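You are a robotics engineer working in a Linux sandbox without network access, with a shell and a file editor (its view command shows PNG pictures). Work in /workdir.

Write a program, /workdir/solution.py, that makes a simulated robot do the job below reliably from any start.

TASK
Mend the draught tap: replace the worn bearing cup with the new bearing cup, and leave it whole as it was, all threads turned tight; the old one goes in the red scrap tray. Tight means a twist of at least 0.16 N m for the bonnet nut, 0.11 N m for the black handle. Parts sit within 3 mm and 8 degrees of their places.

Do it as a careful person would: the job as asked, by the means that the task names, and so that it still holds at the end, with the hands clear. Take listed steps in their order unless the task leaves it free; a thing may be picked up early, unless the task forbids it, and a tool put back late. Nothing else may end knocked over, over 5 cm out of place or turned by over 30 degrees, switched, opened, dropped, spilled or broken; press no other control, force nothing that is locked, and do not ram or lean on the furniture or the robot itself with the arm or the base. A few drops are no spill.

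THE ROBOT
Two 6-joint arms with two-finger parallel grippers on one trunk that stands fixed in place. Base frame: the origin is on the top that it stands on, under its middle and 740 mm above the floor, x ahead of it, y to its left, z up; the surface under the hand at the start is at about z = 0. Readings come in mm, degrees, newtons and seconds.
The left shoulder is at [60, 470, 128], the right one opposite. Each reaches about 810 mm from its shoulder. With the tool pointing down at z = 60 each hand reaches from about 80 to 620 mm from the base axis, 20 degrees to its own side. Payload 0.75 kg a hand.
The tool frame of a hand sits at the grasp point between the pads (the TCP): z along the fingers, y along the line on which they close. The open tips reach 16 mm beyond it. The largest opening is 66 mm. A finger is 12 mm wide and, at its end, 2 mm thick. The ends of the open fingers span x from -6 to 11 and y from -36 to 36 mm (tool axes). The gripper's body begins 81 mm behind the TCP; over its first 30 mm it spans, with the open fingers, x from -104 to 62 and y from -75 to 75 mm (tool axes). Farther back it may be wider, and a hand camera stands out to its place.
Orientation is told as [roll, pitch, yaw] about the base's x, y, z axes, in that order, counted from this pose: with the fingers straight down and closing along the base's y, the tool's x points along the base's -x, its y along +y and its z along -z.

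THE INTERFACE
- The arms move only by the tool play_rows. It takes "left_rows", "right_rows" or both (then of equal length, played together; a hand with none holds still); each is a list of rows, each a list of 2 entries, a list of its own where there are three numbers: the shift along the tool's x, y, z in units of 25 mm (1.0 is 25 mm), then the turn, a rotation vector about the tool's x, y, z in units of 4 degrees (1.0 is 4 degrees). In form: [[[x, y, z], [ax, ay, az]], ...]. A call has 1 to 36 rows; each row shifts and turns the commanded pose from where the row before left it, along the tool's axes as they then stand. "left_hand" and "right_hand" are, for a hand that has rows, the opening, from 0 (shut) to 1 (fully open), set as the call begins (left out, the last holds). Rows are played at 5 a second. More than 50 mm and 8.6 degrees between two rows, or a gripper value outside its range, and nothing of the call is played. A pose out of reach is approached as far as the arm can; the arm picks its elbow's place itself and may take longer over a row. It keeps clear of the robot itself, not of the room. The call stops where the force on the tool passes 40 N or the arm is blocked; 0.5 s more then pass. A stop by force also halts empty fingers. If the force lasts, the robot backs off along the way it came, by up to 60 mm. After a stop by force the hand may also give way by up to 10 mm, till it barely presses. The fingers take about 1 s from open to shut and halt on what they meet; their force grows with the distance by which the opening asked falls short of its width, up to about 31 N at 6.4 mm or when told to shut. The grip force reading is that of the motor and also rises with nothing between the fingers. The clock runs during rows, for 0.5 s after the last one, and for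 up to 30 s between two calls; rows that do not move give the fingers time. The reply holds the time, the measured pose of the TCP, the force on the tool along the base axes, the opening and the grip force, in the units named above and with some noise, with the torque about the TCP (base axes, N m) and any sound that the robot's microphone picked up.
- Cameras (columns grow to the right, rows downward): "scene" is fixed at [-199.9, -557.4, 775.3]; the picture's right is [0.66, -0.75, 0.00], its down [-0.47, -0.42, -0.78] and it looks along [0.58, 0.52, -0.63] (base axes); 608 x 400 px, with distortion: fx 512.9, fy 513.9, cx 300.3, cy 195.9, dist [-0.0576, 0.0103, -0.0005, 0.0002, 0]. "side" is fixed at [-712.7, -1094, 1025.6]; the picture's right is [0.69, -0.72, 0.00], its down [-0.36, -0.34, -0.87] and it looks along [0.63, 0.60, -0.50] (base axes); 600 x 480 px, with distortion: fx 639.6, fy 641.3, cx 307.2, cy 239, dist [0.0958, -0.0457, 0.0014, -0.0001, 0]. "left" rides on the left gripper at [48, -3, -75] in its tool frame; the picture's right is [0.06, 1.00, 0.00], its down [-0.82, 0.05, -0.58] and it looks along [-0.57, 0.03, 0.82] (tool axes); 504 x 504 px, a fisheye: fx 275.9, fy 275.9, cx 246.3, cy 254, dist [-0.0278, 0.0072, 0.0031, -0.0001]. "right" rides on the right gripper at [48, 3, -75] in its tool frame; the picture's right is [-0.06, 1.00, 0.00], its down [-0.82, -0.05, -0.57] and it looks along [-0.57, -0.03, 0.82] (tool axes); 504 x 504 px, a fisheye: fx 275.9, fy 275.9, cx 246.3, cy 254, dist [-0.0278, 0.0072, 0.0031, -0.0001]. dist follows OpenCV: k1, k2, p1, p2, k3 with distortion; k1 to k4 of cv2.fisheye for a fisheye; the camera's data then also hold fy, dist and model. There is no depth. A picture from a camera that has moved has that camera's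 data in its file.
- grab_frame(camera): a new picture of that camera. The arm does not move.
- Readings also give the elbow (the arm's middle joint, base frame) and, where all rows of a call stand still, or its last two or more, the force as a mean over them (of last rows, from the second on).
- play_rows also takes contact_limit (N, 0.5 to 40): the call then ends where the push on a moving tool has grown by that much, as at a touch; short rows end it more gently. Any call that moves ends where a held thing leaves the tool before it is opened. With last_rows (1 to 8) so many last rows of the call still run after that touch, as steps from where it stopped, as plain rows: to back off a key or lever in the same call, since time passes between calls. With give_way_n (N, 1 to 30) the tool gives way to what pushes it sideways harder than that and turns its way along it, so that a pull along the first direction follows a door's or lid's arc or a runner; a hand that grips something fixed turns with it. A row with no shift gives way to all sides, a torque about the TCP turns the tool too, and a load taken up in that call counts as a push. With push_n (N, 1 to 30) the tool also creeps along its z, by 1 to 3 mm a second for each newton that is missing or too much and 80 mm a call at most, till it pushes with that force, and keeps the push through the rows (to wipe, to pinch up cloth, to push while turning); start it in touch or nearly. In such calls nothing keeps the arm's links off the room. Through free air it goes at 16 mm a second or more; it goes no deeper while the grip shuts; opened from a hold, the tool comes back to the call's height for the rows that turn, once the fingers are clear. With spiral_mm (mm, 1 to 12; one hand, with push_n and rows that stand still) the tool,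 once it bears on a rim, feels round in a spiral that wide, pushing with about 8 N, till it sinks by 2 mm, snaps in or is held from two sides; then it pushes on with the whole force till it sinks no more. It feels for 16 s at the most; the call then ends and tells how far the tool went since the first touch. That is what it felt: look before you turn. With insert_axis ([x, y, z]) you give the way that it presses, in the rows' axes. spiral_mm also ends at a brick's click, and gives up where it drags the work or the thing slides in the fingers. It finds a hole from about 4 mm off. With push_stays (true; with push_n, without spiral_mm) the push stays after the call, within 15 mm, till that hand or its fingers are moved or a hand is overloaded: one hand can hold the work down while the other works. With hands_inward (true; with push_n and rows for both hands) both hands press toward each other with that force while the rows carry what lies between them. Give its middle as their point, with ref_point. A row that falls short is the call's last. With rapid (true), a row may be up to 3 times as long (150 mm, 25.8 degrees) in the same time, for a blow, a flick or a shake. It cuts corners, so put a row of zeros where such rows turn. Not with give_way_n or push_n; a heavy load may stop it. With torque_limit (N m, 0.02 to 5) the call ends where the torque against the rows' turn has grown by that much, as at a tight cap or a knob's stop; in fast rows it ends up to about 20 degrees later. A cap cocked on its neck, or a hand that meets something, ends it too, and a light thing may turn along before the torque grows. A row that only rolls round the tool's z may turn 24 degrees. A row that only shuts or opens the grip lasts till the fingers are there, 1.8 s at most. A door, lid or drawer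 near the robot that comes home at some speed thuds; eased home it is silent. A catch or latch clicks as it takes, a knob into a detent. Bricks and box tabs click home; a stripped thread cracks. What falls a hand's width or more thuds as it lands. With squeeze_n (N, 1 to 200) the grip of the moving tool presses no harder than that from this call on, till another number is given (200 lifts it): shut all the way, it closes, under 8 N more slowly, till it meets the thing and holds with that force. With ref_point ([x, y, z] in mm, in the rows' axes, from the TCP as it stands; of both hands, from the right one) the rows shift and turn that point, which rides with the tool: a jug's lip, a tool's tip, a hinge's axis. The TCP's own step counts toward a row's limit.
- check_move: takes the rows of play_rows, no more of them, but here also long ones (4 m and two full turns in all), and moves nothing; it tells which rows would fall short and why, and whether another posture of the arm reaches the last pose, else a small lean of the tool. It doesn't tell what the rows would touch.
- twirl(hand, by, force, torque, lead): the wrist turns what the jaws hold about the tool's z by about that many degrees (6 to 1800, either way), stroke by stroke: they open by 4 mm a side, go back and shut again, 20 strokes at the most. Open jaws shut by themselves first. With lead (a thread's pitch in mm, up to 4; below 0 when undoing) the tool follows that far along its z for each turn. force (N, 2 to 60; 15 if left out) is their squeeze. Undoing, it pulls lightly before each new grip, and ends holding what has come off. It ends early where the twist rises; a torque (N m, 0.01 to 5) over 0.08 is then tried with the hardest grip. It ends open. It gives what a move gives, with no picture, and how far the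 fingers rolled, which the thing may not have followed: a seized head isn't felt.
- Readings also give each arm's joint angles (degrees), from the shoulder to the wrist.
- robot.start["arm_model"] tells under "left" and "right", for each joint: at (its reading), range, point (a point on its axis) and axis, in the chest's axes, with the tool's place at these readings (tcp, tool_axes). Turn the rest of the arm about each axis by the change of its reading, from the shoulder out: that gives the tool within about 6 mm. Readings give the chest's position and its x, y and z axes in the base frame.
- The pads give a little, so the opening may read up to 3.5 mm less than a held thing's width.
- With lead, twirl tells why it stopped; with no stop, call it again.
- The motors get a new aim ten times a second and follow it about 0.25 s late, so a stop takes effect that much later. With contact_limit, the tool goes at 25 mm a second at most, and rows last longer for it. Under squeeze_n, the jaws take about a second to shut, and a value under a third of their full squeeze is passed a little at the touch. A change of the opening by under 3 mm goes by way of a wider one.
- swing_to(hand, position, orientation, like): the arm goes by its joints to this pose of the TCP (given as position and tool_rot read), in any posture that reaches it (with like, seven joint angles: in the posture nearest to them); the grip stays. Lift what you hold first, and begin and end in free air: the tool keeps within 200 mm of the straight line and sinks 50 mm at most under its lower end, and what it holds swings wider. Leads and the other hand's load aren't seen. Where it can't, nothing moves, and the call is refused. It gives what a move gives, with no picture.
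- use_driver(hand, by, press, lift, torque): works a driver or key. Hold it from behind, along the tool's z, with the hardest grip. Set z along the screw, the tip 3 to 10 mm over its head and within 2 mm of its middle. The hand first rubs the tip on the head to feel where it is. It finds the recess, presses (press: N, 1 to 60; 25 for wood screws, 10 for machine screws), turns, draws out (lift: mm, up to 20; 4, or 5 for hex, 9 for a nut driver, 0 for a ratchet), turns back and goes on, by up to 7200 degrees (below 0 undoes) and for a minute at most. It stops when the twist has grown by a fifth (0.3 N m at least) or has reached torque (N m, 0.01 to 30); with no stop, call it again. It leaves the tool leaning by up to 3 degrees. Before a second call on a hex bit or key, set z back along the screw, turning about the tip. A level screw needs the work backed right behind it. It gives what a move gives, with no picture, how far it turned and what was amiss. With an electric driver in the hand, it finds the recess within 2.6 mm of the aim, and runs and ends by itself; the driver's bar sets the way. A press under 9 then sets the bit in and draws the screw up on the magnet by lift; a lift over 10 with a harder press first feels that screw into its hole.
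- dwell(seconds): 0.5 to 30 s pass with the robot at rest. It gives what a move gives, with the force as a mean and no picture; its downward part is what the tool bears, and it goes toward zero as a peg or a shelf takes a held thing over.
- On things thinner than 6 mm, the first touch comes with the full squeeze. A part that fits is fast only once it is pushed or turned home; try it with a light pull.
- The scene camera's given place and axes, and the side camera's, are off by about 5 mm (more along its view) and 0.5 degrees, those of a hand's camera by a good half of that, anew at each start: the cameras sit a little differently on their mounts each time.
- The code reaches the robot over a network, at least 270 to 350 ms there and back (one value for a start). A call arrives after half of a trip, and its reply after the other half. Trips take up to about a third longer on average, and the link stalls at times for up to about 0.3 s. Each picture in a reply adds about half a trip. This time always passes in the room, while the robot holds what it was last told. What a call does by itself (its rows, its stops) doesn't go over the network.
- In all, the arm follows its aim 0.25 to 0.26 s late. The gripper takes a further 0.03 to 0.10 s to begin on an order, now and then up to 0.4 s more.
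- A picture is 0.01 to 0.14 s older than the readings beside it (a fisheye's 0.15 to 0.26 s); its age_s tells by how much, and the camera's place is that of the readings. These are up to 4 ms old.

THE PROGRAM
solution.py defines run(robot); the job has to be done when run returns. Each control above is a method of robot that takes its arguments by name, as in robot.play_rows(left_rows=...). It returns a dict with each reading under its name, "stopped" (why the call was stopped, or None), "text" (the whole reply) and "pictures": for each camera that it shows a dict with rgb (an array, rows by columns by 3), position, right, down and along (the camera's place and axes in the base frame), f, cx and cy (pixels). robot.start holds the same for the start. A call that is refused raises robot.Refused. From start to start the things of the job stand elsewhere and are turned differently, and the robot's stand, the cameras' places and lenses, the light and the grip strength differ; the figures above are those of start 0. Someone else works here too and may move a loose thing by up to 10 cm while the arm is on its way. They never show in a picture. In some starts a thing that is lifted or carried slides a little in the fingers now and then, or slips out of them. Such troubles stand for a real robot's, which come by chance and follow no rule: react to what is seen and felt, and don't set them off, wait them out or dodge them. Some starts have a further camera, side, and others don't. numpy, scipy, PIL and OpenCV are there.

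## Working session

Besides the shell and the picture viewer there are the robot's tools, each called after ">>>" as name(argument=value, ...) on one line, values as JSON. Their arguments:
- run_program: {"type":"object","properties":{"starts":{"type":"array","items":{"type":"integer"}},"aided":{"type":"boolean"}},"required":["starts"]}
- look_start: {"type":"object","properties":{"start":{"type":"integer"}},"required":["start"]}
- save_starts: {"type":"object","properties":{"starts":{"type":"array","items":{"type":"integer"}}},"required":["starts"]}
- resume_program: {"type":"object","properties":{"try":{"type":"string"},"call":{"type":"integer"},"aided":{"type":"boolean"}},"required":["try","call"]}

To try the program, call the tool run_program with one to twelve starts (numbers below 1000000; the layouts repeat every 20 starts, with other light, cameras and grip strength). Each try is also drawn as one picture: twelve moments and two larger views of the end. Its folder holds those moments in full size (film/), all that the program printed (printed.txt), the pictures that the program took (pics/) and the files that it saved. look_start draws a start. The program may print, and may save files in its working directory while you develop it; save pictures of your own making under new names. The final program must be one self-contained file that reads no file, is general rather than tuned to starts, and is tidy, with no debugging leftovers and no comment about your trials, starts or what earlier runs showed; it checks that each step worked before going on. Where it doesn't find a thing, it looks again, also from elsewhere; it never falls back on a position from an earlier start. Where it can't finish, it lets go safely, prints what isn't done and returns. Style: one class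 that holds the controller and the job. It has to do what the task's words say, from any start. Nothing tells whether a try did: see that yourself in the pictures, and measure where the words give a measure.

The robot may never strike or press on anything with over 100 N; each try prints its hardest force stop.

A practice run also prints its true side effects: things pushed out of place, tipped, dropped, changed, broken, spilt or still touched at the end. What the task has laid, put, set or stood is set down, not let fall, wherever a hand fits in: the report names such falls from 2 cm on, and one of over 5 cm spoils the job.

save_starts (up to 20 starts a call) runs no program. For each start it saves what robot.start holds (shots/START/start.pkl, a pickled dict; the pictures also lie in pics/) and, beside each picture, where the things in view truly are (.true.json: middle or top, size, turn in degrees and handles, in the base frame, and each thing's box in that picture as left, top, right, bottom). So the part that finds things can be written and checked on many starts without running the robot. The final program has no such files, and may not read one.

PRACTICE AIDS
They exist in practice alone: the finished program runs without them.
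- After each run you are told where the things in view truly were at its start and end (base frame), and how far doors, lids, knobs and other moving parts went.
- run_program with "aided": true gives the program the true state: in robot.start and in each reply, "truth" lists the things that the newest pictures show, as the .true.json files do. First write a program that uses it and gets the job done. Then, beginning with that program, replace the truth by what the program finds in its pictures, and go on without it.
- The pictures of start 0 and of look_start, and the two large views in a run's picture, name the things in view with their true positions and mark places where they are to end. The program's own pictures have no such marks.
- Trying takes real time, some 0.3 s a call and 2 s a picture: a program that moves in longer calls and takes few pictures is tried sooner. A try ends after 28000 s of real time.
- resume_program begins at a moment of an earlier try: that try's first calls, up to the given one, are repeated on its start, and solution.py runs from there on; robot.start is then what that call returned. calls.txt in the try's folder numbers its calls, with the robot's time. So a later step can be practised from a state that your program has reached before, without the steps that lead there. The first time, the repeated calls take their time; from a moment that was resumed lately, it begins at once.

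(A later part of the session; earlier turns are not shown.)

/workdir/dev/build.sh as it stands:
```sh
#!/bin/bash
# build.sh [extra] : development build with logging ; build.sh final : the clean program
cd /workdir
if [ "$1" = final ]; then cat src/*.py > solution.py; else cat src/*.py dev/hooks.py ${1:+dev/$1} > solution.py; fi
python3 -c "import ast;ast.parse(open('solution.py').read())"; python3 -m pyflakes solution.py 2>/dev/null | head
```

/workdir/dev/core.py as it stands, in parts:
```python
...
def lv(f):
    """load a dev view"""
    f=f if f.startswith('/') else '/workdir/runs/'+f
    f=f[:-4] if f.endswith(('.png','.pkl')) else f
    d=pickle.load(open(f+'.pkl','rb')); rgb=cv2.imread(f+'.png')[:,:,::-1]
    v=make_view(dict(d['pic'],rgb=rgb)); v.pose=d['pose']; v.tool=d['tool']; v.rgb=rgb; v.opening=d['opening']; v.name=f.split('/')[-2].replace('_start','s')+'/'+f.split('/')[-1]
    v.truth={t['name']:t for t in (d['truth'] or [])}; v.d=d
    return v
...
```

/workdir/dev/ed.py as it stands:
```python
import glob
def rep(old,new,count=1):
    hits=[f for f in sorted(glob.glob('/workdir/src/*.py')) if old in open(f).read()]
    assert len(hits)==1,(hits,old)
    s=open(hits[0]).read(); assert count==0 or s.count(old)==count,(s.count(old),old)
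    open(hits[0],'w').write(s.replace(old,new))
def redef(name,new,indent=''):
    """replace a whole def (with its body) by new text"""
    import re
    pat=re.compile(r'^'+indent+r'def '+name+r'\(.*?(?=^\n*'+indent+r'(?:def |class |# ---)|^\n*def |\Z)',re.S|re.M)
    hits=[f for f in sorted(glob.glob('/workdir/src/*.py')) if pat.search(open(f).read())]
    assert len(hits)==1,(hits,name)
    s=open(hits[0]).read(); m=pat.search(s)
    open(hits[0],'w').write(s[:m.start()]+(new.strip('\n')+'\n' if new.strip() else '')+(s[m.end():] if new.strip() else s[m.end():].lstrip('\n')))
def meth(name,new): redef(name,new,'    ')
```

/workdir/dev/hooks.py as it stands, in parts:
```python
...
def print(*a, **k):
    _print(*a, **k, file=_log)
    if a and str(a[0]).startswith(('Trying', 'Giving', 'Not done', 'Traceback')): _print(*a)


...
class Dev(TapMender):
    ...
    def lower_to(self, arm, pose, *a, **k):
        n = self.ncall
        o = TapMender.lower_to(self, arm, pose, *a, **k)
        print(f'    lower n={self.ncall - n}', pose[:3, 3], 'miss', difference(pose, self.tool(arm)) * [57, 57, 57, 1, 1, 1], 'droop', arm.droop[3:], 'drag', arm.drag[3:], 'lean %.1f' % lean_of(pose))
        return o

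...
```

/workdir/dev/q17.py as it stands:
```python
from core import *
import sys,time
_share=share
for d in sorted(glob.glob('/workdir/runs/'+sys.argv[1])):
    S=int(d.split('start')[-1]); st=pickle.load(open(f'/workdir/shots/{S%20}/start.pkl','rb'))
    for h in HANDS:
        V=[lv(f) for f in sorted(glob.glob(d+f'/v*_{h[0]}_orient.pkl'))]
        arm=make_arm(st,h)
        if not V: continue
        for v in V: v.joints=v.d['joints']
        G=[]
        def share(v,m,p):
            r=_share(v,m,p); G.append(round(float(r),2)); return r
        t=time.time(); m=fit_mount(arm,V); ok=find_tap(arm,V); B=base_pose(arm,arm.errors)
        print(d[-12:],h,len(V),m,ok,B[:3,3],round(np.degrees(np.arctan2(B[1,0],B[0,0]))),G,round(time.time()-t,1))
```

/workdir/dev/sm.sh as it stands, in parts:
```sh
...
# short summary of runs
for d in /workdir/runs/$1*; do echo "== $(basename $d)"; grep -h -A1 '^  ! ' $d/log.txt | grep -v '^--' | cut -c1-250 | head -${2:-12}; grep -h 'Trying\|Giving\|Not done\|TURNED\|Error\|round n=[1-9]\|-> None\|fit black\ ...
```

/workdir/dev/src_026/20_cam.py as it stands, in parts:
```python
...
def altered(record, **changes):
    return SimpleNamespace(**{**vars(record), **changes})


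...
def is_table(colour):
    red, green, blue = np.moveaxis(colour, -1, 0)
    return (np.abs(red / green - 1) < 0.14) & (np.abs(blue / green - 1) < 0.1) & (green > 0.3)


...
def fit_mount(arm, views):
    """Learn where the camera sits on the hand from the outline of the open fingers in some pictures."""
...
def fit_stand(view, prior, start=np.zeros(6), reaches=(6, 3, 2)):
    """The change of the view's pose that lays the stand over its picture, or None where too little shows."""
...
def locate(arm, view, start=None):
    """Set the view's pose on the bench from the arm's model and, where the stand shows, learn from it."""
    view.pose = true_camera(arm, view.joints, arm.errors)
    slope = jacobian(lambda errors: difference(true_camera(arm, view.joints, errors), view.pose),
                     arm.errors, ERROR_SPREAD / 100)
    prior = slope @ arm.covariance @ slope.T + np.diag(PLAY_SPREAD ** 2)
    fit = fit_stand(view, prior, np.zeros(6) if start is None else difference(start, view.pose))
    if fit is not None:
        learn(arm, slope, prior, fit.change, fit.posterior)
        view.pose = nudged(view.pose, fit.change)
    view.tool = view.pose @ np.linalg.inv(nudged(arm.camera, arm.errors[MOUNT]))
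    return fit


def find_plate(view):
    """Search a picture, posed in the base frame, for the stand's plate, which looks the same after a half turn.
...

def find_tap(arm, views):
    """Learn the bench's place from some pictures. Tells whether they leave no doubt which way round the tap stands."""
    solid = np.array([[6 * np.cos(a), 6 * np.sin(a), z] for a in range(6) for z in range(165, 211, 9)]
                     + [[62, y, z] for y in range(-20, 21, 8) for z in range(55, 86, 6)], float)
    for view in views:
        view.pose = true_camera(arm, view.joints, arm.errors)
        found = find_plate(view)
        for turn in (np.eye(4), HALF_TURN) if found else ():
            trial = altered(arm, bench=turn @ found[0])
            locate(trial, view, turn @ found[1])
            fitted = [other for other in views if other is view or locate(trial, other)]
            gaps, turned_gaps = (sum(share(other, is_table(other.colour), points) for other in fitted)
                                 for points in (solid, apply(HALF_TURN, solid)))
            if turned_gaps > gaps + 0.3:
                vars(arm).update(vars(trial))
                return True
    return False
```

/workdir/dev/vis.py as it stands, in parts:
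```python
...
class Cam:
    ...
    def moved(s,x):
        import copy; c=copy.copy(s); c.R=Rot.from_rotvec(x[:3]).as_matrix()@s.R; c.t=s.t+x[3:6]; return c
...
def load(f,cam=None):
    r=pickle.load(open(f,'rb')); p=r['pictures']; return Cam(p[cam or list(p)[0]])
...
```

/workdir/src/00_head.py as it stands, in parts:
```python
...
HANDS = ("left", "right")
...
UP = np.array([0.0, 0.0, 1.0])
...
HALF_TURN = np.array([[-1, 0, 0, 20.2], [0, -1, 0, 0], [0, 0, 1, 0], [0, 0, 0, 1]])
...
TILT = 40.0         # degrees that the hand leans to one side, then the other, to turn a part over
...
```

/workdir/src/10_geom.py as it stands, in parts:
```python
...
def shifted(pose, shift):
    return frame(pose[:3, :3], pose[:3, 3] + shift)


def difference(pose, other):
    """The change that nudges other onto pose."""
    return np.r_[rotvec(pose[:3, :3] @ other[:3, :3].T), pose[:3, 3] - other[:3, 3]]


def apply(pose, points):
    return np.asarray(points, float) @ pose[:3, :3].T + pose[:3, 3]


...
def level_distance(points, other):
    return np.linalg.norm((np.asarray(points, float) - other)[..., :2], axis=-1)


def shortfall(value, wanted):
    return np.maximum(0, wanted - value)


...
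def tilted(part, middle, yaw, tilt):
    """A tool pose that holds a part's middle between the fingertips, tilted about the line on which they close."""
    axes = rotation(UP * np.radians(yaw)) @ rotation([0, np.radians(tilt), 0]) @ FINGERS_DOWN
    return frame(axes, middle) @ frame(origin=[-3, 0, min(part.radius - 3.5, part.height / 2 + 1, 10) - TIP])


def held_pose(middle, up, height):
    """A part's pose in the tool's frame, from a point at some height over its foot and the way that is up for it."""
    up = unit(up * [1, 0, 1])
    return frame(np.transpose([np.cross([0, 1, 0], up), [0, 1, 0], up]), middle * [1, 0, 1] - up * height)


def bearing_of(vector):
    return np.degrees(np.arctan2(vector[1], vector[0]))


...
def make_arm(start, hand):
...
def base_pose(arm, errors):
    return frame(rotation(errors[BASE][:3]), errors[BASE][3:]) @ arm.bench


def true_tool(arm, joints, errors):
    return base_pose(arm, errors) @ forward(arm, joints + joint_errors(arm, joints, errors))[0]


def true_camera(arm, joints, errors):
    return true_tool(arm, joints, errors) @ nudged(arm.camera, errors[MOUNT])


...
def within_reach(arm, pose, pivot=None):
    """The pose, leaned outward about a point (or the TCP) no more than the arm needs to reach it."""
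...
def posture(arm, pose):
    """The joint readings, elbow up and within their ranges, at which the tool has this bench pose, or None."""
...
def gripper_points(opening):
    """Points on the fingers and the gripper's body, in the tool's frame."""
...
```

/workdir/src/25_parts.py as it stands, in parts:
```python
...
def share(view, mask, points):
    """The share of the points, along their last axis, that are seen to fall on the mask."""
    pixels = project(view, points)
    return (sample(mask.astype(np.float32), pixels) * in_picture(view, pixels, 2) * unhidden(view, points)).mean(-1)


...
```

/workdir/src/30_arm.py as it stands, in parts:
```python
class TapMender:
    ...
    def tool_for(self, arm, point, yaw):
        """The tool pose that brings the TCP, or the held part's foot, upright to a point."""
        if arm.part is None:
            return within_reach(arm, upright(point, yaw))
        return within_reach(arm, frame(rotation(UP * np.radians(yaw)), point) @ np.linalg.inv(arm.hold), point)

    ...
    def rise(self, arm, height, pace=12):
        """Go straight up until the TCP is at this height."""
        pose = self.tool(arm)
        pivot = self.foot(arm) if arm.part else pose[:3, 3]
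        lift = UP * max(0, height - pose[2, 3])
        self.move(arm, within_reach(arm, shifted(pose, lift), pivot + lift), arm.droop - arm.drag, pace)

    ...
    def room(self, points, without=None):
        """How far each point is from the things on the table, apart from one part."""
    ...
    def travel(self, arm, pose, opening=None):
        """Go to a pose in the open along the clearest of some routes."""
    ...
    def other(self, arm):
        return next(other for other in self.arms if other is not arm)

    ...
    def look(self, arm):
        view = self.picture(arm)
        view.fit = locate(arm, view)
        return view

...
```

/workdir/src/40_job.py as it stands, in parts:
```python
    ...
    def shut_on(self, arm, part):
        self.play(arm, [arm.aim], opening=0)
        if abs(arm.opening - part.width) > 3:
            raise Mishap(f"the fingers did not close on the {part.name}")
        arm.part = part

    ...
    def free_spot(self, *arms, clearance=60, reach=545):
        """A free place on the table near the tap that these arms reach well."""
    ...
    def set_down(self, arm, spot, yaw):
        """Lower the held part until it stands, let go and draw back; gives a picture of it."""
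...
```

```bash
cd /workdir/dev; cat > r11.py <<'E'
from core import *
import core,sys,time
from multiprocessing import Pool
A=np.array([[6 * np.cos(a), 6 * np.sin(a), z] for a in range(6) for z in range(165, 211, 9)]); Bk=np.array([[62, y, z] for y in range(-20, 21, 8) for z in range(55, 86, 6)], float)
solid=np.vstack([A,Bk])
def one(d):
    out=[]
    S=int(d.split('start')[-1]); st=pickle.load(open(f'/workdir/shots/{S%20}/start.pkl','rb'))
    for h in HANDS:
        V=[lv(f) for f in sorted(glob.glob(d+f'/v*_{h[0]}_orient.pkl'))][:3]
        arm=make_arm(st,h)
        if not V: continue
        for v in V: v.joints=v.d['joints']
        fit_mount(arm,V); s=''
        for v in V:
            v.pose=true_camera(arm,v.joints,arm.errors); found=find_plate(v)
            if not found: continue
            for turn in (np.eye(4),HALF_TURN):
                trial=altered(arm,bench=turn@found[0]); f0=locate(trial,v,turn@found[1])
                fs=[f0 if o is v else locate(trial,o) for o in V]; B=base_pose(trial,trial.errors)
                s+=' | %4d sup %3d'%(round(np.degrees(np.arctan2(B[1,0],B[0,0]))),sum(f.support if f else 0 for f in fs))
                for m in (lambda c:is_table(c),lambda c:is_table(c)|(c[...,1]>0.9)):
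                    g=[sum(share(o,m(o.colour),p) for o,f in zip(V,fs) if f) for p in (solid,apply(HALF_TURN,solid))]
                    s+='  %.2f/%.2f'%tuple(g)
            break
        out.append(d[-11:]+' '+h[0]+s)
    return out
with Pool(2) as p:
    for o in p.map(one,sorted(glob.glob('/workdir/runs/'+sys.argv[1]))): print('\n'.join(o))
E
python3 r11.py '02[3-8]*_start*'
```

```text
023_start12 l | -176 sup 100  1.49/0.02  1.66/0.08 |    3 sup 102  0.02/1.46  0.09/1.69
023_start12 r |   -1 sup 130  0.08/0.81  0.17/1.52 |  179 sup 123  0.82/0.16  1.44/0.25
023_start13 l |    0 sup 138  0.10/0.88  0.16/0.92 | -179 sup 127  0.90/0.09  0.94/0.15
023_start13 r |    0 sup 121  0.02/1.05  0.05/1.06 |  180 sup 112  1.08/0.02  1.09/0.05
023_start15 l |    2 sup 118  0.01/0.57  0.06/1.03 | -178 sup 107  0.58/0.01  1.04/0.06
023_start15 r |    1 sup 143  0.00/0.80  0.11/0.81 | -178 sup 135  0.86/0.00  0.86/0.11
/023_start6 l |   -1 sup 141  0.16/0.85  0.28/1.09 |  179 sup 134  0.94/0.13  1.18/0.25
/023_start6 r |   -3 sup 117  0.04/1.22  0.10/1.24 |  177 sup 112  1.24/0.04  1.25/0.10
024_start13 l |    0 sup 138  0.13/0.93  0.21/0.97 | -179 sup 128  0.95/0.13  0.99/0.20
024_start13 r |    0 sup 121  0.06/1.07  0.10/1.07 |  179 sup 114  1.08/0.07  1.08/0.11
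/024_start2 l |    0 sup 136  0.16/1.20  0.28/1.32 |  180 sup 131  1.27/0.17  1.39/0.29
/024_start2 r |    2 sup 119  0.01/1.18  0.07/1.20 | -178 sup 114  1.19/0.01  1.20/0.07
/024_start3 l |    0 sup 118  0.04/0.54  0.09/1.23 | -180 sup 109  0.53/0.05  1.17/0.10
/024_start3 r |    0 sup 124  0.05/0.90  0.15/0.91 |  180 sup 117  0.90/0.05  0.90/0.16
/024_start4 l |    0 sup 130  0.07/0.82  0.17/0.89 | -180 sup 117  0.93/0.05  0.98/0.15
/024_start4 r |    1 sup  92  0.06/1.14  0.11/1.18 | -179 sup  86  1.12/0.05  1.15/0.12
025_start11 l |    0 sup 124  0.06/0.45  0.14/0.87 | -180 sup 114  0.50/0.05  0.86/0.14
025_start11 r |    2 sup 108  0.03/0.75  0.08/0.75 | -178 sup 103  0.67/0.03  0.68/0.08
025_start13 l |    0 sup 136  0.13/0.93  0.20/0.98 | -179 sup 126  0.96/0.12  1.00/0.19
025_start13 r |    0 sup 122  0.01/1.09  0.06/1.09 |  179 sup 114  1.13/0.02  1.14/0.07
026_start20 l |    0 sup 140  0.10/0.70  0.23/0.79 | -180 sup 129  0.75/0.09  0.81/0.22
026_start20 r |    0 sup 116  0.00/0.90  0.06/0.90 |  180 sup 109  0.91/0.00  0.91/0.05
026_start27 l |    1 sup 137  0.13/0.49  0.21/0.80 | -179 sup 131  0.56/0.11  0.87/0.19
026_start28 l |  180 sup 127  0.40/0.19  1.01/0.27 |    0 sup 138  0.17/0.42  0.25/1.07
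026_start29 l |    0 sup 122  0.03/1.21  0.20/1.53 |  180 sup 116  1.16/0.04  1.43/0.20
026_start29 r |   -1 sup 128  0.13/0.86  0.21/1.44 | -180 sup 127  0.85/0.22  1.28/0.43
026_start30 l |   -1 sup 144  0.16/1.02  0.24/1.10 |  179 sup 135  1.15/0.13  1.21/0.22
026_start30 r |   -1 sup 102  0.09/1.17  0.14/1.20 |  179 sup  96  1.14/0.09  1.16/0.14
026_start34 l |    1 sup 139  0.20/0.98  0.33/1.17 | -179 sup 130  1.09/0.16  1.28/0.27
026_start34 r |   -1 sup 117  0.04/1.16  0.09/1.17 |  180 sup 110  1.05/0.05  1.05/0.11
026_start36 l |    0 sup 137  0.09/0.39  0.21/0.65 | -179 sup 128  0.40/0.09  0.63/0.21
026_start36 r |   -1 sup  97  0.04/1.01  0.09/1.01 |  179 sup  89  0.96/0.03  0.96/0.08
026_start37 l |   -1 sup 146  0.09/0.67  0.19/1.03 |  179 sup 134  0.70/0.09  1.03/0.17
026_start37 r |    2 sup 114  0.03/0.91  0.09/0.92 | -179 sup 107  0.92/0.03  0.93/0.09
026_start38 l |   -1 sup 143  0.07/0.60  0.19/1.13 |  179 sup 132  0.68/0.07  1.20/0.18
026_start38 r |    0 sup 107  0.00/0.91  0.08/0.91 |  180 sup  97  0.91/0.00  0.91/0.08
026_start39 l |    0 sup 140  0.04/0.90  0.20/0.97 | -180 sup 131  1.00/0.05  1.05/0.21
026_start39 r |    1 sup 112  0.04/0.88  0.12/0.89 | -179 sup 106  0.88/0.04  0.89/0.10
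027_start27 l |    1 sup 141  0.06/0.53  0.16/0.85 | -179 sup 131  0.59/0.04  0.91/0.14
027_start27 r |   -1 sup 118  0.03/1.17  0.08/1.19 |  179 sup 111  1.22/0.03  1.22/0.08
027_start45 l |   -1 sup 126  0.03/1.08  0.11/1.34 |  178 sup 124  1.01/0.04  1.31/0.13
027_start45 r |    1 sup 144  0.04/0.88  0.11/1.45 | -178 sup 137  0.89/0.04  1.41/0.10
028_start41 l |  175 sup 123  1.53/0.17  1.96/0.27 |   -5 sup 122  0.06/1.57  0.21/1.98
028_start41 r |    2 sup 106  0.05/0.80  0.13/1.78 | -177 sup 103  0.82/0.04  1.79/0.10
028_start42 l |    0 sup 141  0.12/1.26  0.22/1.36 | -180 sup 129  1.34/0.15  1.47/0.26
028_start42 r |    2 sup 119  0.00/1.20  0.06/1.21 | -178 sup 113  1.22/0.00  1.22/0.06
028_start43 l |    0 sup 115  0.05/0.55  0.09/1.16 |  180 sup 108  0.55/0.05  1.15/0.09
028_start43 r |   -1 sup 127  0.05/0.79  0.14/0.80 |  179 sup 118  0.79/0.04  0.79/0.13
028_start44 l |    1 sup 127  0.07/0.81  0.18/0.91 | -179 sup 113  0.91/0.08  0.97/0.18
028_start44 r |    1 sup  93  0.04/1.14  0.07/1.18 | -179 sup  85  1.14/0.05  1.18/0.08
028_start47 l |    1 sup 138  0.09/0.55  0.18/0.89 | -179 sup 126  0.62/0.09  0.95/0.18
028_start47 r |   -2 sup 118  0.01/1.19  0.06/1.20 |  178 sup 109  1.19/0.00  1.20/0.06
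028_start48 l |    2 sup 139  0.15/0.39  0.25/0.72 | -179 sup 129  0.41/0.28  0.69/0.38
028_start48 r |    2 sup 118  0.00/1.22  0.06/1.24 | -178 sup 113  1.23/0.01  1.24/0.05
```

```bash
cd /workdir/dev; cat > e7.py <<'E'
from ed import *
redef('find_tap','''
def find_tap(arm, views):
    """Learn the bench's place from some pictures. Tells whether they agree on it, and on which way round the tap stands:
    the right way, nothing bright shows where the dark handle and back plate should be."""
    solid = np.array([[6 * np.cos(a), 6 * np.sin(a), z] for a in range(6) for z in range(165, 211, 9)]
                     + [[62, y, z] for y in range(-20, 21, 8) for z in range(55, 86, 6)], float)
    for view in views:
        view.pose = true_camera(arm, view.joints, arm.errors)
        found = find_plate(view)
        for turn in (np.eye(4), HALF_TURN) if found else ():
            trial = altered(arm, bench=turn @ found[0])
            fitted = [view] if locate(trial, view, turn @ found[1]) else []
            fitted += [other for other in views if other is not view and locate(trial, other)]
            gaps, turned_gaps = (sum(share(other, is_table(other.colour) | (other.colour[..., 1] > 0.9), points) for other in fitted)
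                                 for points in (solid, apply(HALF_TURN, solid)))
            if sum(other.fit.support for other in fitted) > 21 * len(views) and turned_gaps > gaps + 0.3:
                vars(arm).update(vars(trial))
                return True
    return False
''')
rep('''    fit = fit_stand(view, prior, np.zeros(6) if start is None else difference(start, view.pose))
''','''    fit = view.fit = fit_stand(view, prior, np.zeros(6) if start is None else difference(start, view.pose))
''')
rep('''        view.fit = locate(arm, view)
''','''        locate(arm, view)
''')
E
python3 e7.py; python3 q17.py '028_start4[18]' | cut -c1-150; grep -h 'quarter\|lower n' ../runs/027_start45/log.txt ../runs/027_start45/printed.txt | grep -A1 quarter | cut -c1-200; grep -h -A2 ' turn_over' ../runs/028_*/log.txt | grep -v '^--' | sed 's/  */ /g' | cut -c1-170; cat > r12.py <<'E'
from core import *
st=pickle.load(open('/workdir/shots/1/start.pkl','rb'))
d=pickle.load(open(sorted(glob.glob('/workdir/runs/028_start41/v*_l_examine.pkl'))[2],'rb'))
a=make_arm(st,'left'); a.errors=d['errors']; a.bench=d['bench']
T=true_tool(a,np.radians([69.7,29.8,97.6,10.1,92.9,-166.2]),a.errors); print(T)
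P=apply(T,gripper_points(54)); k=np.argsort(P[:,2])[:12]; print(np.c_[gripper_points(54)[k],P[k]])
print([t for t in d['truth'] if 'peg' in t['name']], d['origin'])
E
python3 r12.py
```

```text
/028_start41 left 3 True True [-268.62   -8.09    1.07] -5 [] 2.0
/028_start41 right 3 True True [-252.79  -32.67   -1.07] 2 [] 1.6
/028_start48 left 4 True True [-349.51  -77.34   -6.11] 0 [] 1.0
/028_start48 right 3 True True [-349.77  -74.01   -1.62] 2 [] 1.4
quarter new bearing cup [-376.9 -198.     8.5] [0. 0. 1.] 180 40 35.06999594113494
    lower n=4 [-386.2 -198.    14.9] miss [ 0.3 -0.   0.2 -1.5  0.3  0.6] droop [-5.4 -0.   8.9] drag [ 2.6 -0.7 -3.9] lean 40.0
--
quarter new bearing cup [-373. -197.    9.] [-1.  0. -0.] 179.72717951183918 40 35.07008718243228
    lower n=5 [-382.3 -197.    15.4] miss [ 0.  -0.4  0.1  0.7  0.7  0.1] droop [-5.  -0.2  9.9] drag [ 2.3 -2.4 -4.3] lean 40.0
--
quarter new bearing cup [-375.  -197.     8.5] [-0. -0. -1.] 180 40 35.06778007851405
    lower n=5 [-384.3 -197.    14.9] miss [ 0.  -0.3  0.2  0.3  1.2  0.3] droop [-5.4 -0.3  8.9] drag [ 1.7 -2.2 -4.1] lean 40.0
--
quarter new bearing cup [-373. -195.    9.] [-1.  0. -0.] 179.35799287078217 40 35.06991721106142
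    lower n=5 [-382.3 -194.9   15.4] miss [ 0.  -0.1 -0.4 -0.2  0.9  0.3] droop [-5.5 -0.   9.3] drag [ 2.6 -1.8 -3.9] lean 40.0
--
quarter bonnet nut [-376.  -200.5   15. ] [0. 0. 1.] 180 40 35.07634850683702
    lower n=6 [-382.4 -200.5   18. ] miss [ 0.5 -0.5 -0.2 -0.5  0.9 -0. ] droop [-4.8  0.3  8.9] drag [ 3.8 -1.9 -3.5] lean 40.0
--
quarter bonnet nut [-374. -200.   17.] [-1.  0. -0.] 179.6925637276288 40 35.072729300012476
    lower n=6 [-380.4 -200.    20. ] miss [ 0.3 -0.1 -0.3  2.3  0.7 -0.2] droop [-5.7 -0.6  9.1] drag [ 1.3 -1.4 -4. ] lean 40.0
--
quarter bonnet nut [-374. -196.   15.] [-0. -0. -1.] 180 40 35.05716536330246
    lower n=4 [-380.4 -196.    18. ] miss [ 0.  -0.   0.1  0.  -0.5  0.2] droop [-4.6  0.5  8.5] drag [ 2.5 -1.6 -4.1] lean 40.0
--
quarter bonnet nut [-369. -199.   17.] [-1.  0. -0.] 179.3201103581976 40 35.07107559556355
    lower n=4 [-375.4 -198.9   20. ] miss [ 0.1  0.1 -0.   1.   1.2  0.4] droop [-3.7  0.2  7.5] drag [ 1.1 -0.6 -3.3] lean 40.0
--
quarter black handle [-377.7 -197.7   37.5] [0. 0. 1.] 180 40 35.018233206218504
    lower n=4 [-384.4 -197.7   40.9] miss [ 0.6  0.1 -0.2 -0.7  1.3  1.4] droop [-3.4 -0.2  8.6] drag [ 1.9 -0.2 -4.6] lean 40.0
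--
quarter black handle [-374.  -197.    11.3] [ 1. -0.  0.] 178.95067652377568 -40 31.2285394310614
    lower n=5 [-371.9 -197.    18.5] miss [ 0.1  0.1  0.3 -1.1 -2.1 -0.9] droop [-2.9  1.5  7.2] drag [ 0.6 -2.8 -3.3] lean 40.0
--
quarter brass collar [-376.5 -200.4    6. ] [0. 0. 1.] 180 40 35.09020384155565
    middle, axis = quarter(s, arm, part, middle, axis, spot); photos(s, arm, part, middle, axis, 'lying')
  File "solution.py", line 1647, in quarter
    middle, axis = quarter(s, arm, part, middle, axis, spot); photos(s, arm, part, middle, axis, 'lying')
  File "solution.py", line 1647, in quarter
 turn_over [68 t=167] left black handle [-115.6 144.8 11.2] [ 0.6 -0.8 0. ]
Trying again: the left hand does not come to its place.
recover [79 t=200] black handle
 turn_over [89 t=228] left black handle [-116.5 145.2 11.2] [ 0.6 -0.8 0. ]
Trying again: the left hand does not come to its place.
recover [100 t=264] black handle
 turn_over [110 t=293] left black handle [-116.5 145.2 11.2] [ 0.6 -0.8 0. ]
Trying again: the left hand does not come to its place.
recover [121 t=327] black handle
 turn_over [131 t=355] left black handle [-115.6 144.8 11.2] [ 0.6 -0.8 0. ]
Trying again: the left hand does not come to its place.
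Traceback (most recent call last):
[[   0.45   -0.81   -0.37 -114.39]
 [  -0.63   -0.59    0.51  141.26]
 [  -0.63   -0.     -0.77   24.57]
 [   0.      0.      0.      1.  ]]
[[  11.     30.     16.4  -139.76  125.21    4.86]
 [  11.     27.     16.4  -137.33  126.97    4.87]
 [  11.    -27.     16.4   -93.57  158.61    4.95]
 [  11.    -30.     16.4   -91.14  160.37    4.96]
 [  -6.     30.     16.4  -147.49  135.87   15.62]
 [  -6.     27.     16.4  -145.06  137.63   15.63]
 [  -6.    -27.     16.4  -101.3   169.27   15.71]
 [  -6.    -30.     16.4   -98.87  171.03   15.72]
 [  15.     33.49   -3.   -133.59  110.7    17.35]
 [  15.     27.     -3.   -128.34  114.5    17.36]
 [  15.    -27.     -3.    -84.58  146.14   17.44]
 [  15.    -33.49   -3.    -79.32  149.95   17.45]]
[{'name': 'peg board', 'centre': [245.0, 270.0, 16.0], 'size': [200.0, 150.0, 31.0], 'yaw': -90.0, 'tilt': 0, 'foot_top_z': [0.0, 31.0]}] [245.  20.]
```

View /workdir/runs/028_start41/film.png

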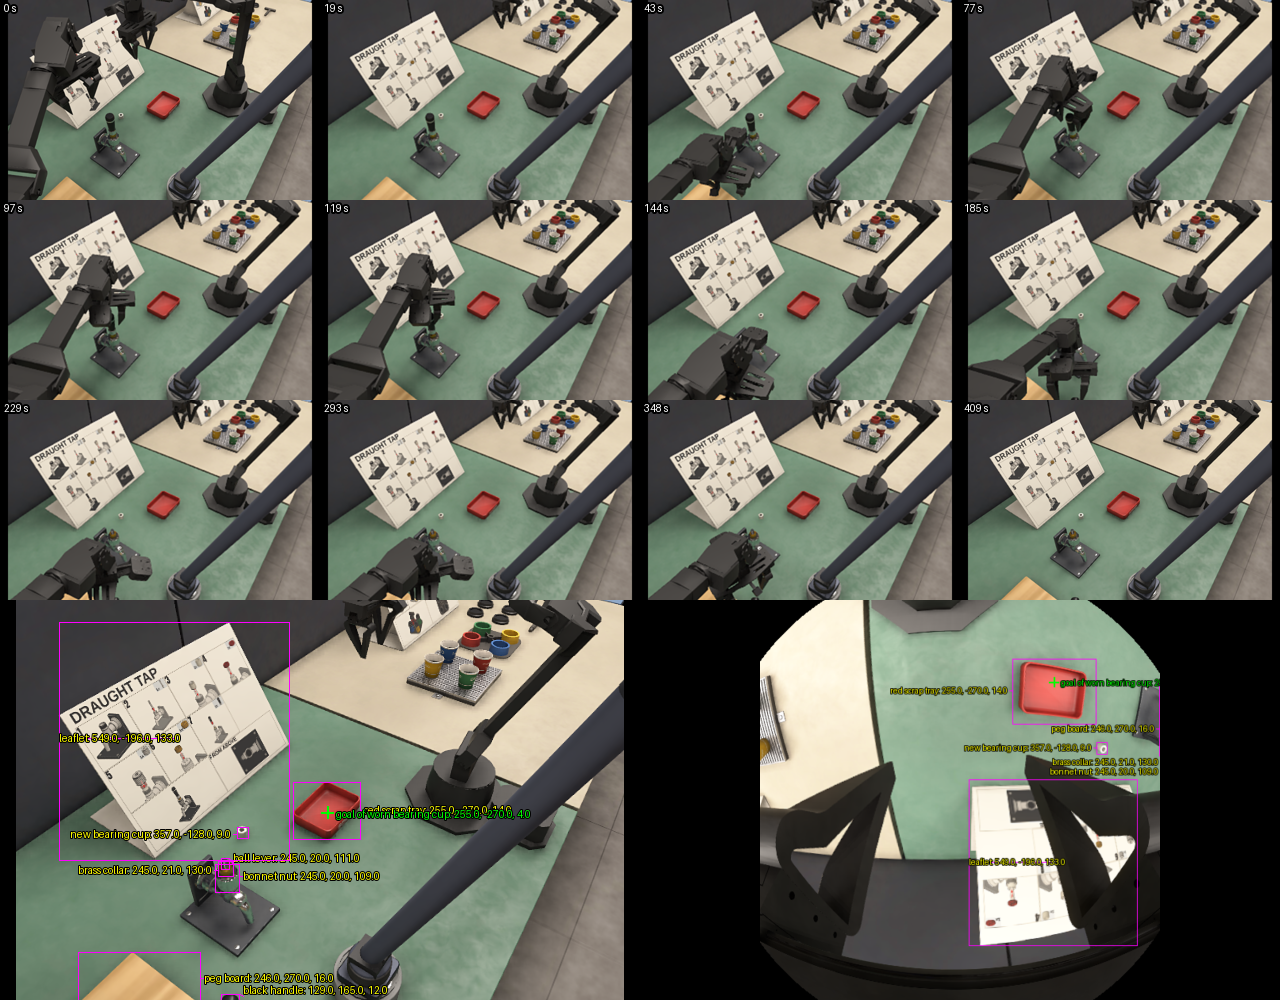

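```bash
cd /workdir/dev; for s in 47 42 43 44; do echo == $s; grep -h 'DROPPING\|Trying\|sightings\|lies\|-> None\|TURNED\|^  ! ' ../runs/028_start$s/log.txt | sed 's/  */ /g; s/\[ /[/g; s/array//g' | cut -c1-200; done
```

```text
== 47
(45, 1.7) (45, 1.4) (55, 2.0) (48, 0.3) (37, 0.4) (41, 0.3) sightings new bearing cup 12 [-110. -202. 0.] [-102. -93. 0.] [-82.5 44.5 0. ] true (([-110., -202., 9.]), 0)
DROPPING ('friction washer', 'strip') at [84.6 75.9 182.6]
 ! [150 t=346.5] {'left_hand': 0.4696969696969697} heard: thud
Trying again: the friction washer left the fingers.
 sightings friction washer 1 [87. 74. 0.] true (([86., 74., 4.]), 0)
 sightings friction washer 3 [86.7 74.7 0. ] true (([86., 74., 4.]), 0)
 lies friction washer near [86.7 74.7 0. ] -> (([86.7, 73.7, 3.5]), ([0., 0., 1.])) true (([86., 74., 4.]), 0, -59.0)
DROPPING ('new bearing cup', 'refit') at [-96. 74.1 218.6]
 ! [235 t=526.0] {'left_hand': 0.4090909090909091} heard: thud
Trying again: the new bearing cup left the fingers.
 sightings new bearing cup 1 [-104. -88. 0.] [-124. 42. 0.] [-124. -138. 0.] true (([-98., 101., 9.]), 90)
 sightings new bearing cup 3 [-98. 100. 0.] [-118.7 -210. 0. ] [-85. 16. 0.] true (([-98., 101., 9.]), 90)
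 lies new bearing cup near [-104. -88. 0.] -> None true (([-98., 101., 9.]), 90, -172.0)
 sightings new bearing cup 7 [-95. 101. 0.] [-90. 28.5 0. ] [-146. -82. 0.] true (([-98., 101., 9.]), 90)
 sightings new bearing cup 3 [-94. 102. 0.] [-98. -90. 0.] [-90. 34. 0.] true (([-98., 101., 9.]), 90)
 lies new bearing cup near [-94. 102. 0.] -> (([-97.9, 101.2, 9. ]), ([-0.2, 1. , 0. ])) true (([-98., 101., 9.]), 90, -172.0)
 sightings new bearing cup 3 [-341.2 134.8 0. ] [-262. -2. 0.] [-272. -172. 0.] true (([-340., 134., 9.]), 90)
 lies new bearing cup near [-341.2 134.8 0. ] -> (([-340.2, 134.8, 9. ]), ([1., 0., 0.])) true (([-340., 134., 9.]), 90, -90.0)
 sightings new bearing cup 3 [-339.3 133.3 0. ] [-290. -18. 0.] [-272. -172. 0.] true (([-341., 132., 10.]), 170)
 lies new bearing cup near [-339.3 133.3 0. ] -> (([-340.3, 133.3, 8.5]), ([0., 0., 1.])) true (([-341., 132., 10.]), 170, -30.0)
 TURNED 1080 at [-0.7 -0. 115.7] [('bonnet nut', 93.0, -39.0, 0), ('ball lever', 72.0, -90.0, 0)]
DROPPING ('brass collar', 'refit') at [-129.9 25.6 133.2]
 ! [498 t=1142.1] {'left_hand': 0.44393939393939397} heard: thud
Trying again: the brass collar left the fingers.
 sightings brass collar 1 [-129. 25. 0.] true (([-129., 25., 6.]), 0)
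 sightings brass collar 3 [-129.3 24.7 0. ] true (([-129., 25., 6.]), 0)
 lies brass collar near [-129.3 24.7 0. ] -> (([-129.3, 24.7, 6. ]), ([0., 0., 1.])) true (([-129., 25., 6.]), 0, -21.0)
 TURNED 1460 at [-0. 0. 183.5] [('black handle', 136.0, -93.0, 0), ('ball lever', 72.0, -90.0, 0)]
== 42
(45, 1.6) (44, 1.9) (55, 0.9) (48, 0.2) (39, 0.5) (41, 0.4) sightings new bearing cup 12 [48.7 -143.3 0. ] [-86. 28. 0.] [-149. -87. 0.] true (([48., -145., 9.]), 0)
DROPPING ('black handle', 'strip') at [-128.3 136.3 108.6]
 ! [59 t=147.2] {'left_hand': 0.4772727272727273} heard: thud
Trying again: the black handle left the fingers.
 sightings black handle 1 [34. -122. 0.] [-135.3 198. 0. ] [-70. 11. 0.] true (([-143., 207., 12.]), 88)
 sightings black handle 3 [-89.3 108. 0. ] [-136. 189.3 0. ] [42. -82. 0.] true (([-143., 207., 12.]), 88)
 lies black handle near [42. -82. 0.] -> None true (([-143., 207., 12.]), 88, 11.0)
 lies black handle near [34. -122. 0.] -> None true (([-143., 207., 12.]), 88, 11.0)
 sightings black handle 7 [-137.3 204.7 0. ] [-125. 239. 0.] [-37.7 43.4 0. ] true (([-143., 207., 12.]), 88)
 sightings black handle 3 [-144. 209.3 0. ] [-84. 55. 0.] [-140. 238. 0.] true (([-143., 207., 12.]), 88)
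 lies black handle near [-144. 209.3 0. ] -> (([-143.8, 208.4, 11.2]), ([-0.2, 1. , 0. ])) true (([-143., 207., 12.]), 88, 11.0)
 sightings black handle 3 [-170.4 51.6 0. ] [-69. 4. 0.] [-53. -36. 0.] true (([-170., 51., 12.]), 88)
 lies black handle near [-170.4 51.6 0. ] -> (([-170.6, 50.7, 11.2]), ([1. , -0.2, 0. ])) true (([-170., 51., 12.]), 88, -105.0)
 sightings black handle 3 [-157. 46. 0.] [-188.6 40.1 0. ] [-67.2 3.6 0. ] true (([-170., 53., 38.]), 0)
 lies black handle near [-157. 46. 0.] -> (([-167. , 54. , 37.5]), ([0., 0., 1.])) true (([-170., 53., 38.]), 0, -134.0)
 find new bearing cup near [-151.6 -106.2 -0.1] -> None true [-214. -122. 0.]
DROPPING ('bonnet nut', 'refit') at [-136.1 177.1 94.6]
 ! [469 t=1074.6] {'left_hand': 0.6515151515151515} heard: thud
Trying again: the bonnet nut left the fingers.
 sightings bonnet nut 1 [-114. 79. 0.] [-28. 92. 0.] [-54. -23. 0.] true (([-27., 88., 16.]), 0)
 sightings bonnet nut 3 [-29. 88. 0.] [-101.4 106. 0. ] [-52. -22. 0.] true (([-27., 88., 16.]), 0)
 lies bonnet nut near [-101.4 106. 0. ] -> None true (([-27., 88., 16.]), 0, -60.0)
 lies bonnet nut near [-114. 79. 0.] -> None true (([-27., 88., 16.]), 0, -60.0)
 sightings bonnet nut 7 [-28.9 89.3 0. ] [-76.7 46. 0. ] [-120. 66. 0.] true (([-27., 88., 16.]), 0)
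 sightings bonnet nut 3 [-26. 89. 0.] [-144.7 88.7 0. ] [-82. 33.5 0. ] true (([-27., 88., 16.]), 0)
 lies bonnet nut near [-26. 89. 0.] -> (([-27., 88., 15.]), ([0., 0., 1.])) true (([-27., 88., 16.]), 0, -60.0)
 TURNED 1084 at [-1.6 0. 113.6] [('bonnet nut', 93.0, -161.0, 0), ('ball lever', 72.0, -90.0, 0)]
DROPPING ('brass collar', 'refit') at [-91.8 2.1 161. ]
 ! [598 t=1404.3] {'left_hand': 0.44393939393939397} heard: thud
Trying again: the brass collar left the fingers.
 sightings brass collar 1 [-89.3 2. 0. ] true (([-90., 2., 6.]), 0)
 sightings brass collar 3 [-90. 3. 0.] [54. 140. 0.] true (([-90., 2., 6.]), 0)
 lies brass collar near [-90. 3. 0.] -> (([-90., 2., 6.]), ([0., 0., 1.])) true (([-90., 2., 6.]), 0, -67.0)
 TURNED 1464 at [-0.3 0.2 184.3] [('black handle', 137.0, -153.0, 0), ('ball lever', 72.0, -96.0, 0)]
== 43
(46, 2.9) (45, 2.2) (56, 3.4) (49, 0.3) (38, 0.5) (43, 0.1) sightings new bearing cup 12 [-35. -201. 0.] [-170. -246. 0.] [-88. 36. 0.] true (([-35., -200., 9.]), 0)
DROPPING ('black handle', 'strip') at [-125.8 -199.7 189.2]
 ! [57 t=136.2] {'right_hand': 0.4772727272727273} heard: thud
Trying again: the black handle left the fingers.
 sightings black handle 1 [-167.4 -165.8 0. ] [-72. -33.3 0. ] [-160. -192. 0.] true (([-163., -166., 12.]), 88)
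 sightings black handle 3 [-169.6 -165.6 0. ] [-84. -39. 0.] [-24.7 -97.3 0. ] true (([-163., -166., 12.]), 88)
 lies black handle near [-169.6 -165.6 0. ] -> (([-163.9, -166.7, 11.2]), ([-0.7, 0.7, 0. ])) true (([-163., -166., 12.]), 88, 44.0)
 sightings black handle 3 [-153. -127.5 0. ] [-77. -26. 0.] [-27.6 -69.2 0. ] true (([-151., -126., 38.]), 0)
 lies black handle near [-153. -127.5 0. ] -> (([-152. , -126.5, 37.5]), ([0., 0., 1.])) true (([-151., -126., 38.]), 0, -30.0)
DROPPING ('bonnet nut', 'refit') at [-107.7 6.5 106.3]
 ! [331 t=722.0] {'right_hand': 0.6515151515151515} heard: thud
Trying again: the bonnet nut left the fingers.
 sightings bonnet nut 1 [-106.5 16. 0. ] [-67. -145. 0.] [75. -108. 0.] true (([-108., 10., 16.]), 0)
 sightings bonnet nut 3 [-108. 14.7 0. ] [-53.6 35.3 0. ] [-54. -38. 0.] true (([-108., 10., 16.]), 0)
 lies bonnet nut near [-108. 14.7 0. ] -> (([-108. , 10.7, 15. ]), ([0., 0., 1.])) true (([-108., 10., 16.]), 0, 25.0)
 TURNED 1116 at [-0.2 -0.1 115.7] [('bonnet nut', 93.0, -107.0, 0), ('ball lever', 72.0, -90.0, 0)]
DROPPING ('black handle', 'refit') at [-65.5 -50.6 145.5]
 ! [475 t=1030.0] {'right_hand': 0.4772727272727273} heard: thud
Trying again: the black handle left the fingers.
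 sightings black handle 1 [-151.6 -51.6 0. ] [-29. -42. 0.] [-34. 44. 0.] true (([-143., -52., 12.]), 88)
 sightings black handle 3 [-155.5 -51.5 0. ] [-74.9 -3.4 0. ] [-56.7 34.7 0. ] true (([-143., -52., 12.]), 88)
 lies black handle near [-155.5 -51.5 0. ] -> (([-144.4, -52.3, 11.2]), ([-1. , -0.1, 0. ])) true (([-143., -52., 12.]), 88, -30.0)
 sightings black handle 3 [-145.6 -110.6 0. ] [-78. -29. 0.] [-28. -72. 0.] true (([-151., -124., 38.]), 0)
 lies black handle near [-145.6 -110.6 0. ] -> (([-148.6, -120.6, 37.5]), ([0., 0., 1.])) true (([-151., -124., 38.]), 0, 122.0)
 TURNED 1464 at [-0.4 0. 184.1] [('black handle', 137.0, 149.0, 0), ('ball lever', 72.0, -90.0, 0)]
== 44
(43, 3.9) (44, 2.0) (43, 1.6) (40, 0.2) (38, 1.1) (43, 0.2) sightings new bearing cup 12 [-11. -289. 0.] [-50. -394. 0.] [-116. 80. 0.] true (([-12., -288., 9.]), 0)
DROPPING ('bonnet nut', 'strip') at [-129.9 68.9 178.5]
 ! [129 t=303.8] {'left_hand': 0.6515151515151515} heard: thud
Trying again: the bonnet nut left the fingers.
 sightings bonnet nut 1 [-89. -246.5 0. ] [-20.4 -268. 0. ] [-40. -25. 0.] true (([-88., -245., 16.]), 0)
 sightings bonnet nut 3 [-92.5 -248.5 0. ] [165.6 -100.7 0. ] [-280. -80. 0.] true (([-88., -245., 16.]), 0)
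 lies bonnet nut near [-92.5 -248.5 0. ] -> (([-88.5, -245.5, 15. ]), ([0., 0., 1.])) true (([-88., -245., 16.]), 0, 51.0)
Trying again: the bonnet nut left the fingers.
 sightings bonnet nut 1 [-144. -35.7 0. ] [-20.3 -273.1 0. ] [-54. 42. 0.] true (([-144., -36., 16.]), 0)
 sightings bonnet nut 3 [-145.5 -35. 0. ] [-22.8 -269.6 0. ] [-61. -43. 0.] true (([-144., -36., 16.]), 0)
 lies bonnet nut near [-145.5 -35. 0. ] -> (([-143.5, -36. , 15. ]), ([0., 0., 1.])) true (([-144., -36., 16.]), 0, 109.0)
DROPPING ('bonnet nut', 'refit') at [-120. -29.5 74.8]
Trying again: the bonnet nut left the fingers.
 sightings bonnet nut 1 [-48.7 43. 0. ] [-50.7 -37.3 0. ] [123.7 -442.3 0. ] true (([-179., 106., 17.]), 90)
 sightings bonnet nut 3 [-116.7 127.6 0. ] [-180. 104. 0.] [-83. 31. 0.] true (([-179., 106., 17.]), 90)
 lies bonnet nut near [-83. 31. 0.] -> None true (([-179., 106., 17.]), 90, -99.0)
 lies bonnet nut near [-48.7 43. 0. ] -> None true (([-179., 106., 17.]), 90, -99.0)
 sightings bonnet nut 7 [-178.9 107.3 0. ] [-87. 31. 0.] [-47. -35. 0.] true (([-179., 106., 17.]), 90)
 sightings bonnet nut 3 [-180.5 106. 0. ] [-93. 88. 0.] [-58.8 -15.3 0. ] true (([-179., 106., 17.]), 90)
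 lies bonnet nut near [-180.5 106. 0. ] -> (([-179.4, 106.9, 17. ]), ([1. , -0.1, 0. ])) true (([-179., 106., 17.]), 90, -99.0)
 sightings bonnet nut 3 [-248.8 123.5 0. ] [-227. -130. 0.] [-69. -13. 0.] true (([-249., 129., 17.]), 90)
 lies bonnet nut near [-248.8 123.5 0. ] -> (([-248.5, 129.6, 17. ]), ([-1. , 0.2, 0. ])) true (([-249., 129., 17.]), 90, 75.0)
 sightings bonnet nut 3 [-248.7 125.9 0. ] [-62.8 -11.6 0. ] [-32.8 87.2 0. ] true (([-249., 128., 16.]), 0)
 lies bonnet nut near [-248.7 125.9 0. ] -> (([-248.7, 128.9, 15. ]), ([0., 0., 1.])) true (([-249., 128., 16.]), 0, 99.0)
 TURNED 1088 at [-1.1 0.2 114.8] [('bonnet nut', 93.0, 106.0, 0), ('ball lever', 72.0, -90.0, 0)]
DROPPING ('brass collar', 'refit') at [-124.7 25.4 123.9]
 ! [557 t=1320.9] {'left_hand': 0.44393939393939397} heard: thud
Trying again: the brass collar left the fingers.
 sightings brass collar 1 [-118.8 22.4 0. ] true (([-119., 22., 6.]), 0)
 sightings brass collar 3 [-119. 23. 0.] true (([-119., 22., 6.]), 0)
 lies brass collar near [-119. 23. 0.] -> (([-119., 23., 6.]), ([0., 0., 1.])) true (([-119., 22., 6.]), 0, 25.0)
 TURNED 1460 at [-0.9 0.5 183.6] [('black handle', 136.0, -86.0, 0), ('ball lever', 72.0, -90.0, 0)]
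```

```bash
cd /workdir/dev; cat > e8.py <<'E'
from ed import *
meth('stance','''
    def stance(self, arm, part, pose, spare=28):
        """A score for a pose of the hand round a part, with so much opening to spare: high where the hand has room
        and the joints are at ease."""
        joints, points = posture(arm, pose), gripper_points(2 * part.radius + spare)
        if joints is None:
            return -np.inf
        gap, tips = self.room(apply(pose, points), part), points[:, 2] > -25
        return (min(gap[~tips].min(), 30) + np.interp(gap[tips].min(), [0, 5, 12], [-12, 2.5, 6]) - 2 * abs(joints[5])
                - 50 * shortfall(joints[[2, 4]], [0.35, 0.8]).sum())
''')
meth('turn_over','''
    def turn_over(self, arm, part, middle, axis):
        """Turn a part that lies or stands on its head by a quarter, with the hand tilted to one side and then to
        the other, and put it down in the open. Where the hand has no room to tilt, the part is only moved.
        Gives the part's new axis."""
        def best(ways, middle):
            return max((self.stance(arm, part, tilted(part, middle, *way), 16), *way) for way in ways)
        del self.places[part]
        spot, yaw, lies = self.free_spot(arm, clearance=130, reach=480), bearing_of(axis), abs(axis[2]) < 0.5
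        ways = [(yaw, TILT), (yaw + 180, -TILT)] + [(yaw, -TILT), (yaw + 180, TILT)] * (not part.thread)
        ways = ways if lies else list(itertools.product(range(0, 360, 30), (TILT, -TILT)))
        score, yaw, tilt = best(ways, middle)
        if score < (28 if level_distance(middle, spot) > 25 else 10):
            _, yaw, tilt = best([(yaw, 0) for yaw, _ in ways], middle)
        pose = within_reach(arm, tilted(part, middle, yaw, tilt), middle)
        self.travel(arm, within_reach(arm, shifted(pose, 60 * UP), middle + 60 * UP), opening=2 * part.radius + 16)
        self.lower_to(arm, pose)
        self.shut_on(arm, part)
        tool, height = self.tool(arm), (part.height if lies == bool(tilt) else part.width + 1) / 2
        arm.hold = held_pose(apply(np.linalg.inv(tool), middle), UP @ tool[:3, :3] * [-1 if tilt else 1, 0, 1], height)
        self.rise(arm, 75)
        yaw = max(range(-180, 180, 15), key=lambda yaw: sum(best([(yaw, tilt)], spot + UP * height)[0] for tilt in (TILT, -TILT)))
        self.travel(arm, self.tool_for(arm, spot + UP * 40, yaw))
        self.set_down(arm, spot, yaw)
        return self.tool(arm)[:3, :3] @ (axis @ tool[:3, :3])
''')
E
python3 e8.py; ./build.sh
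```

```text
(no output)
```

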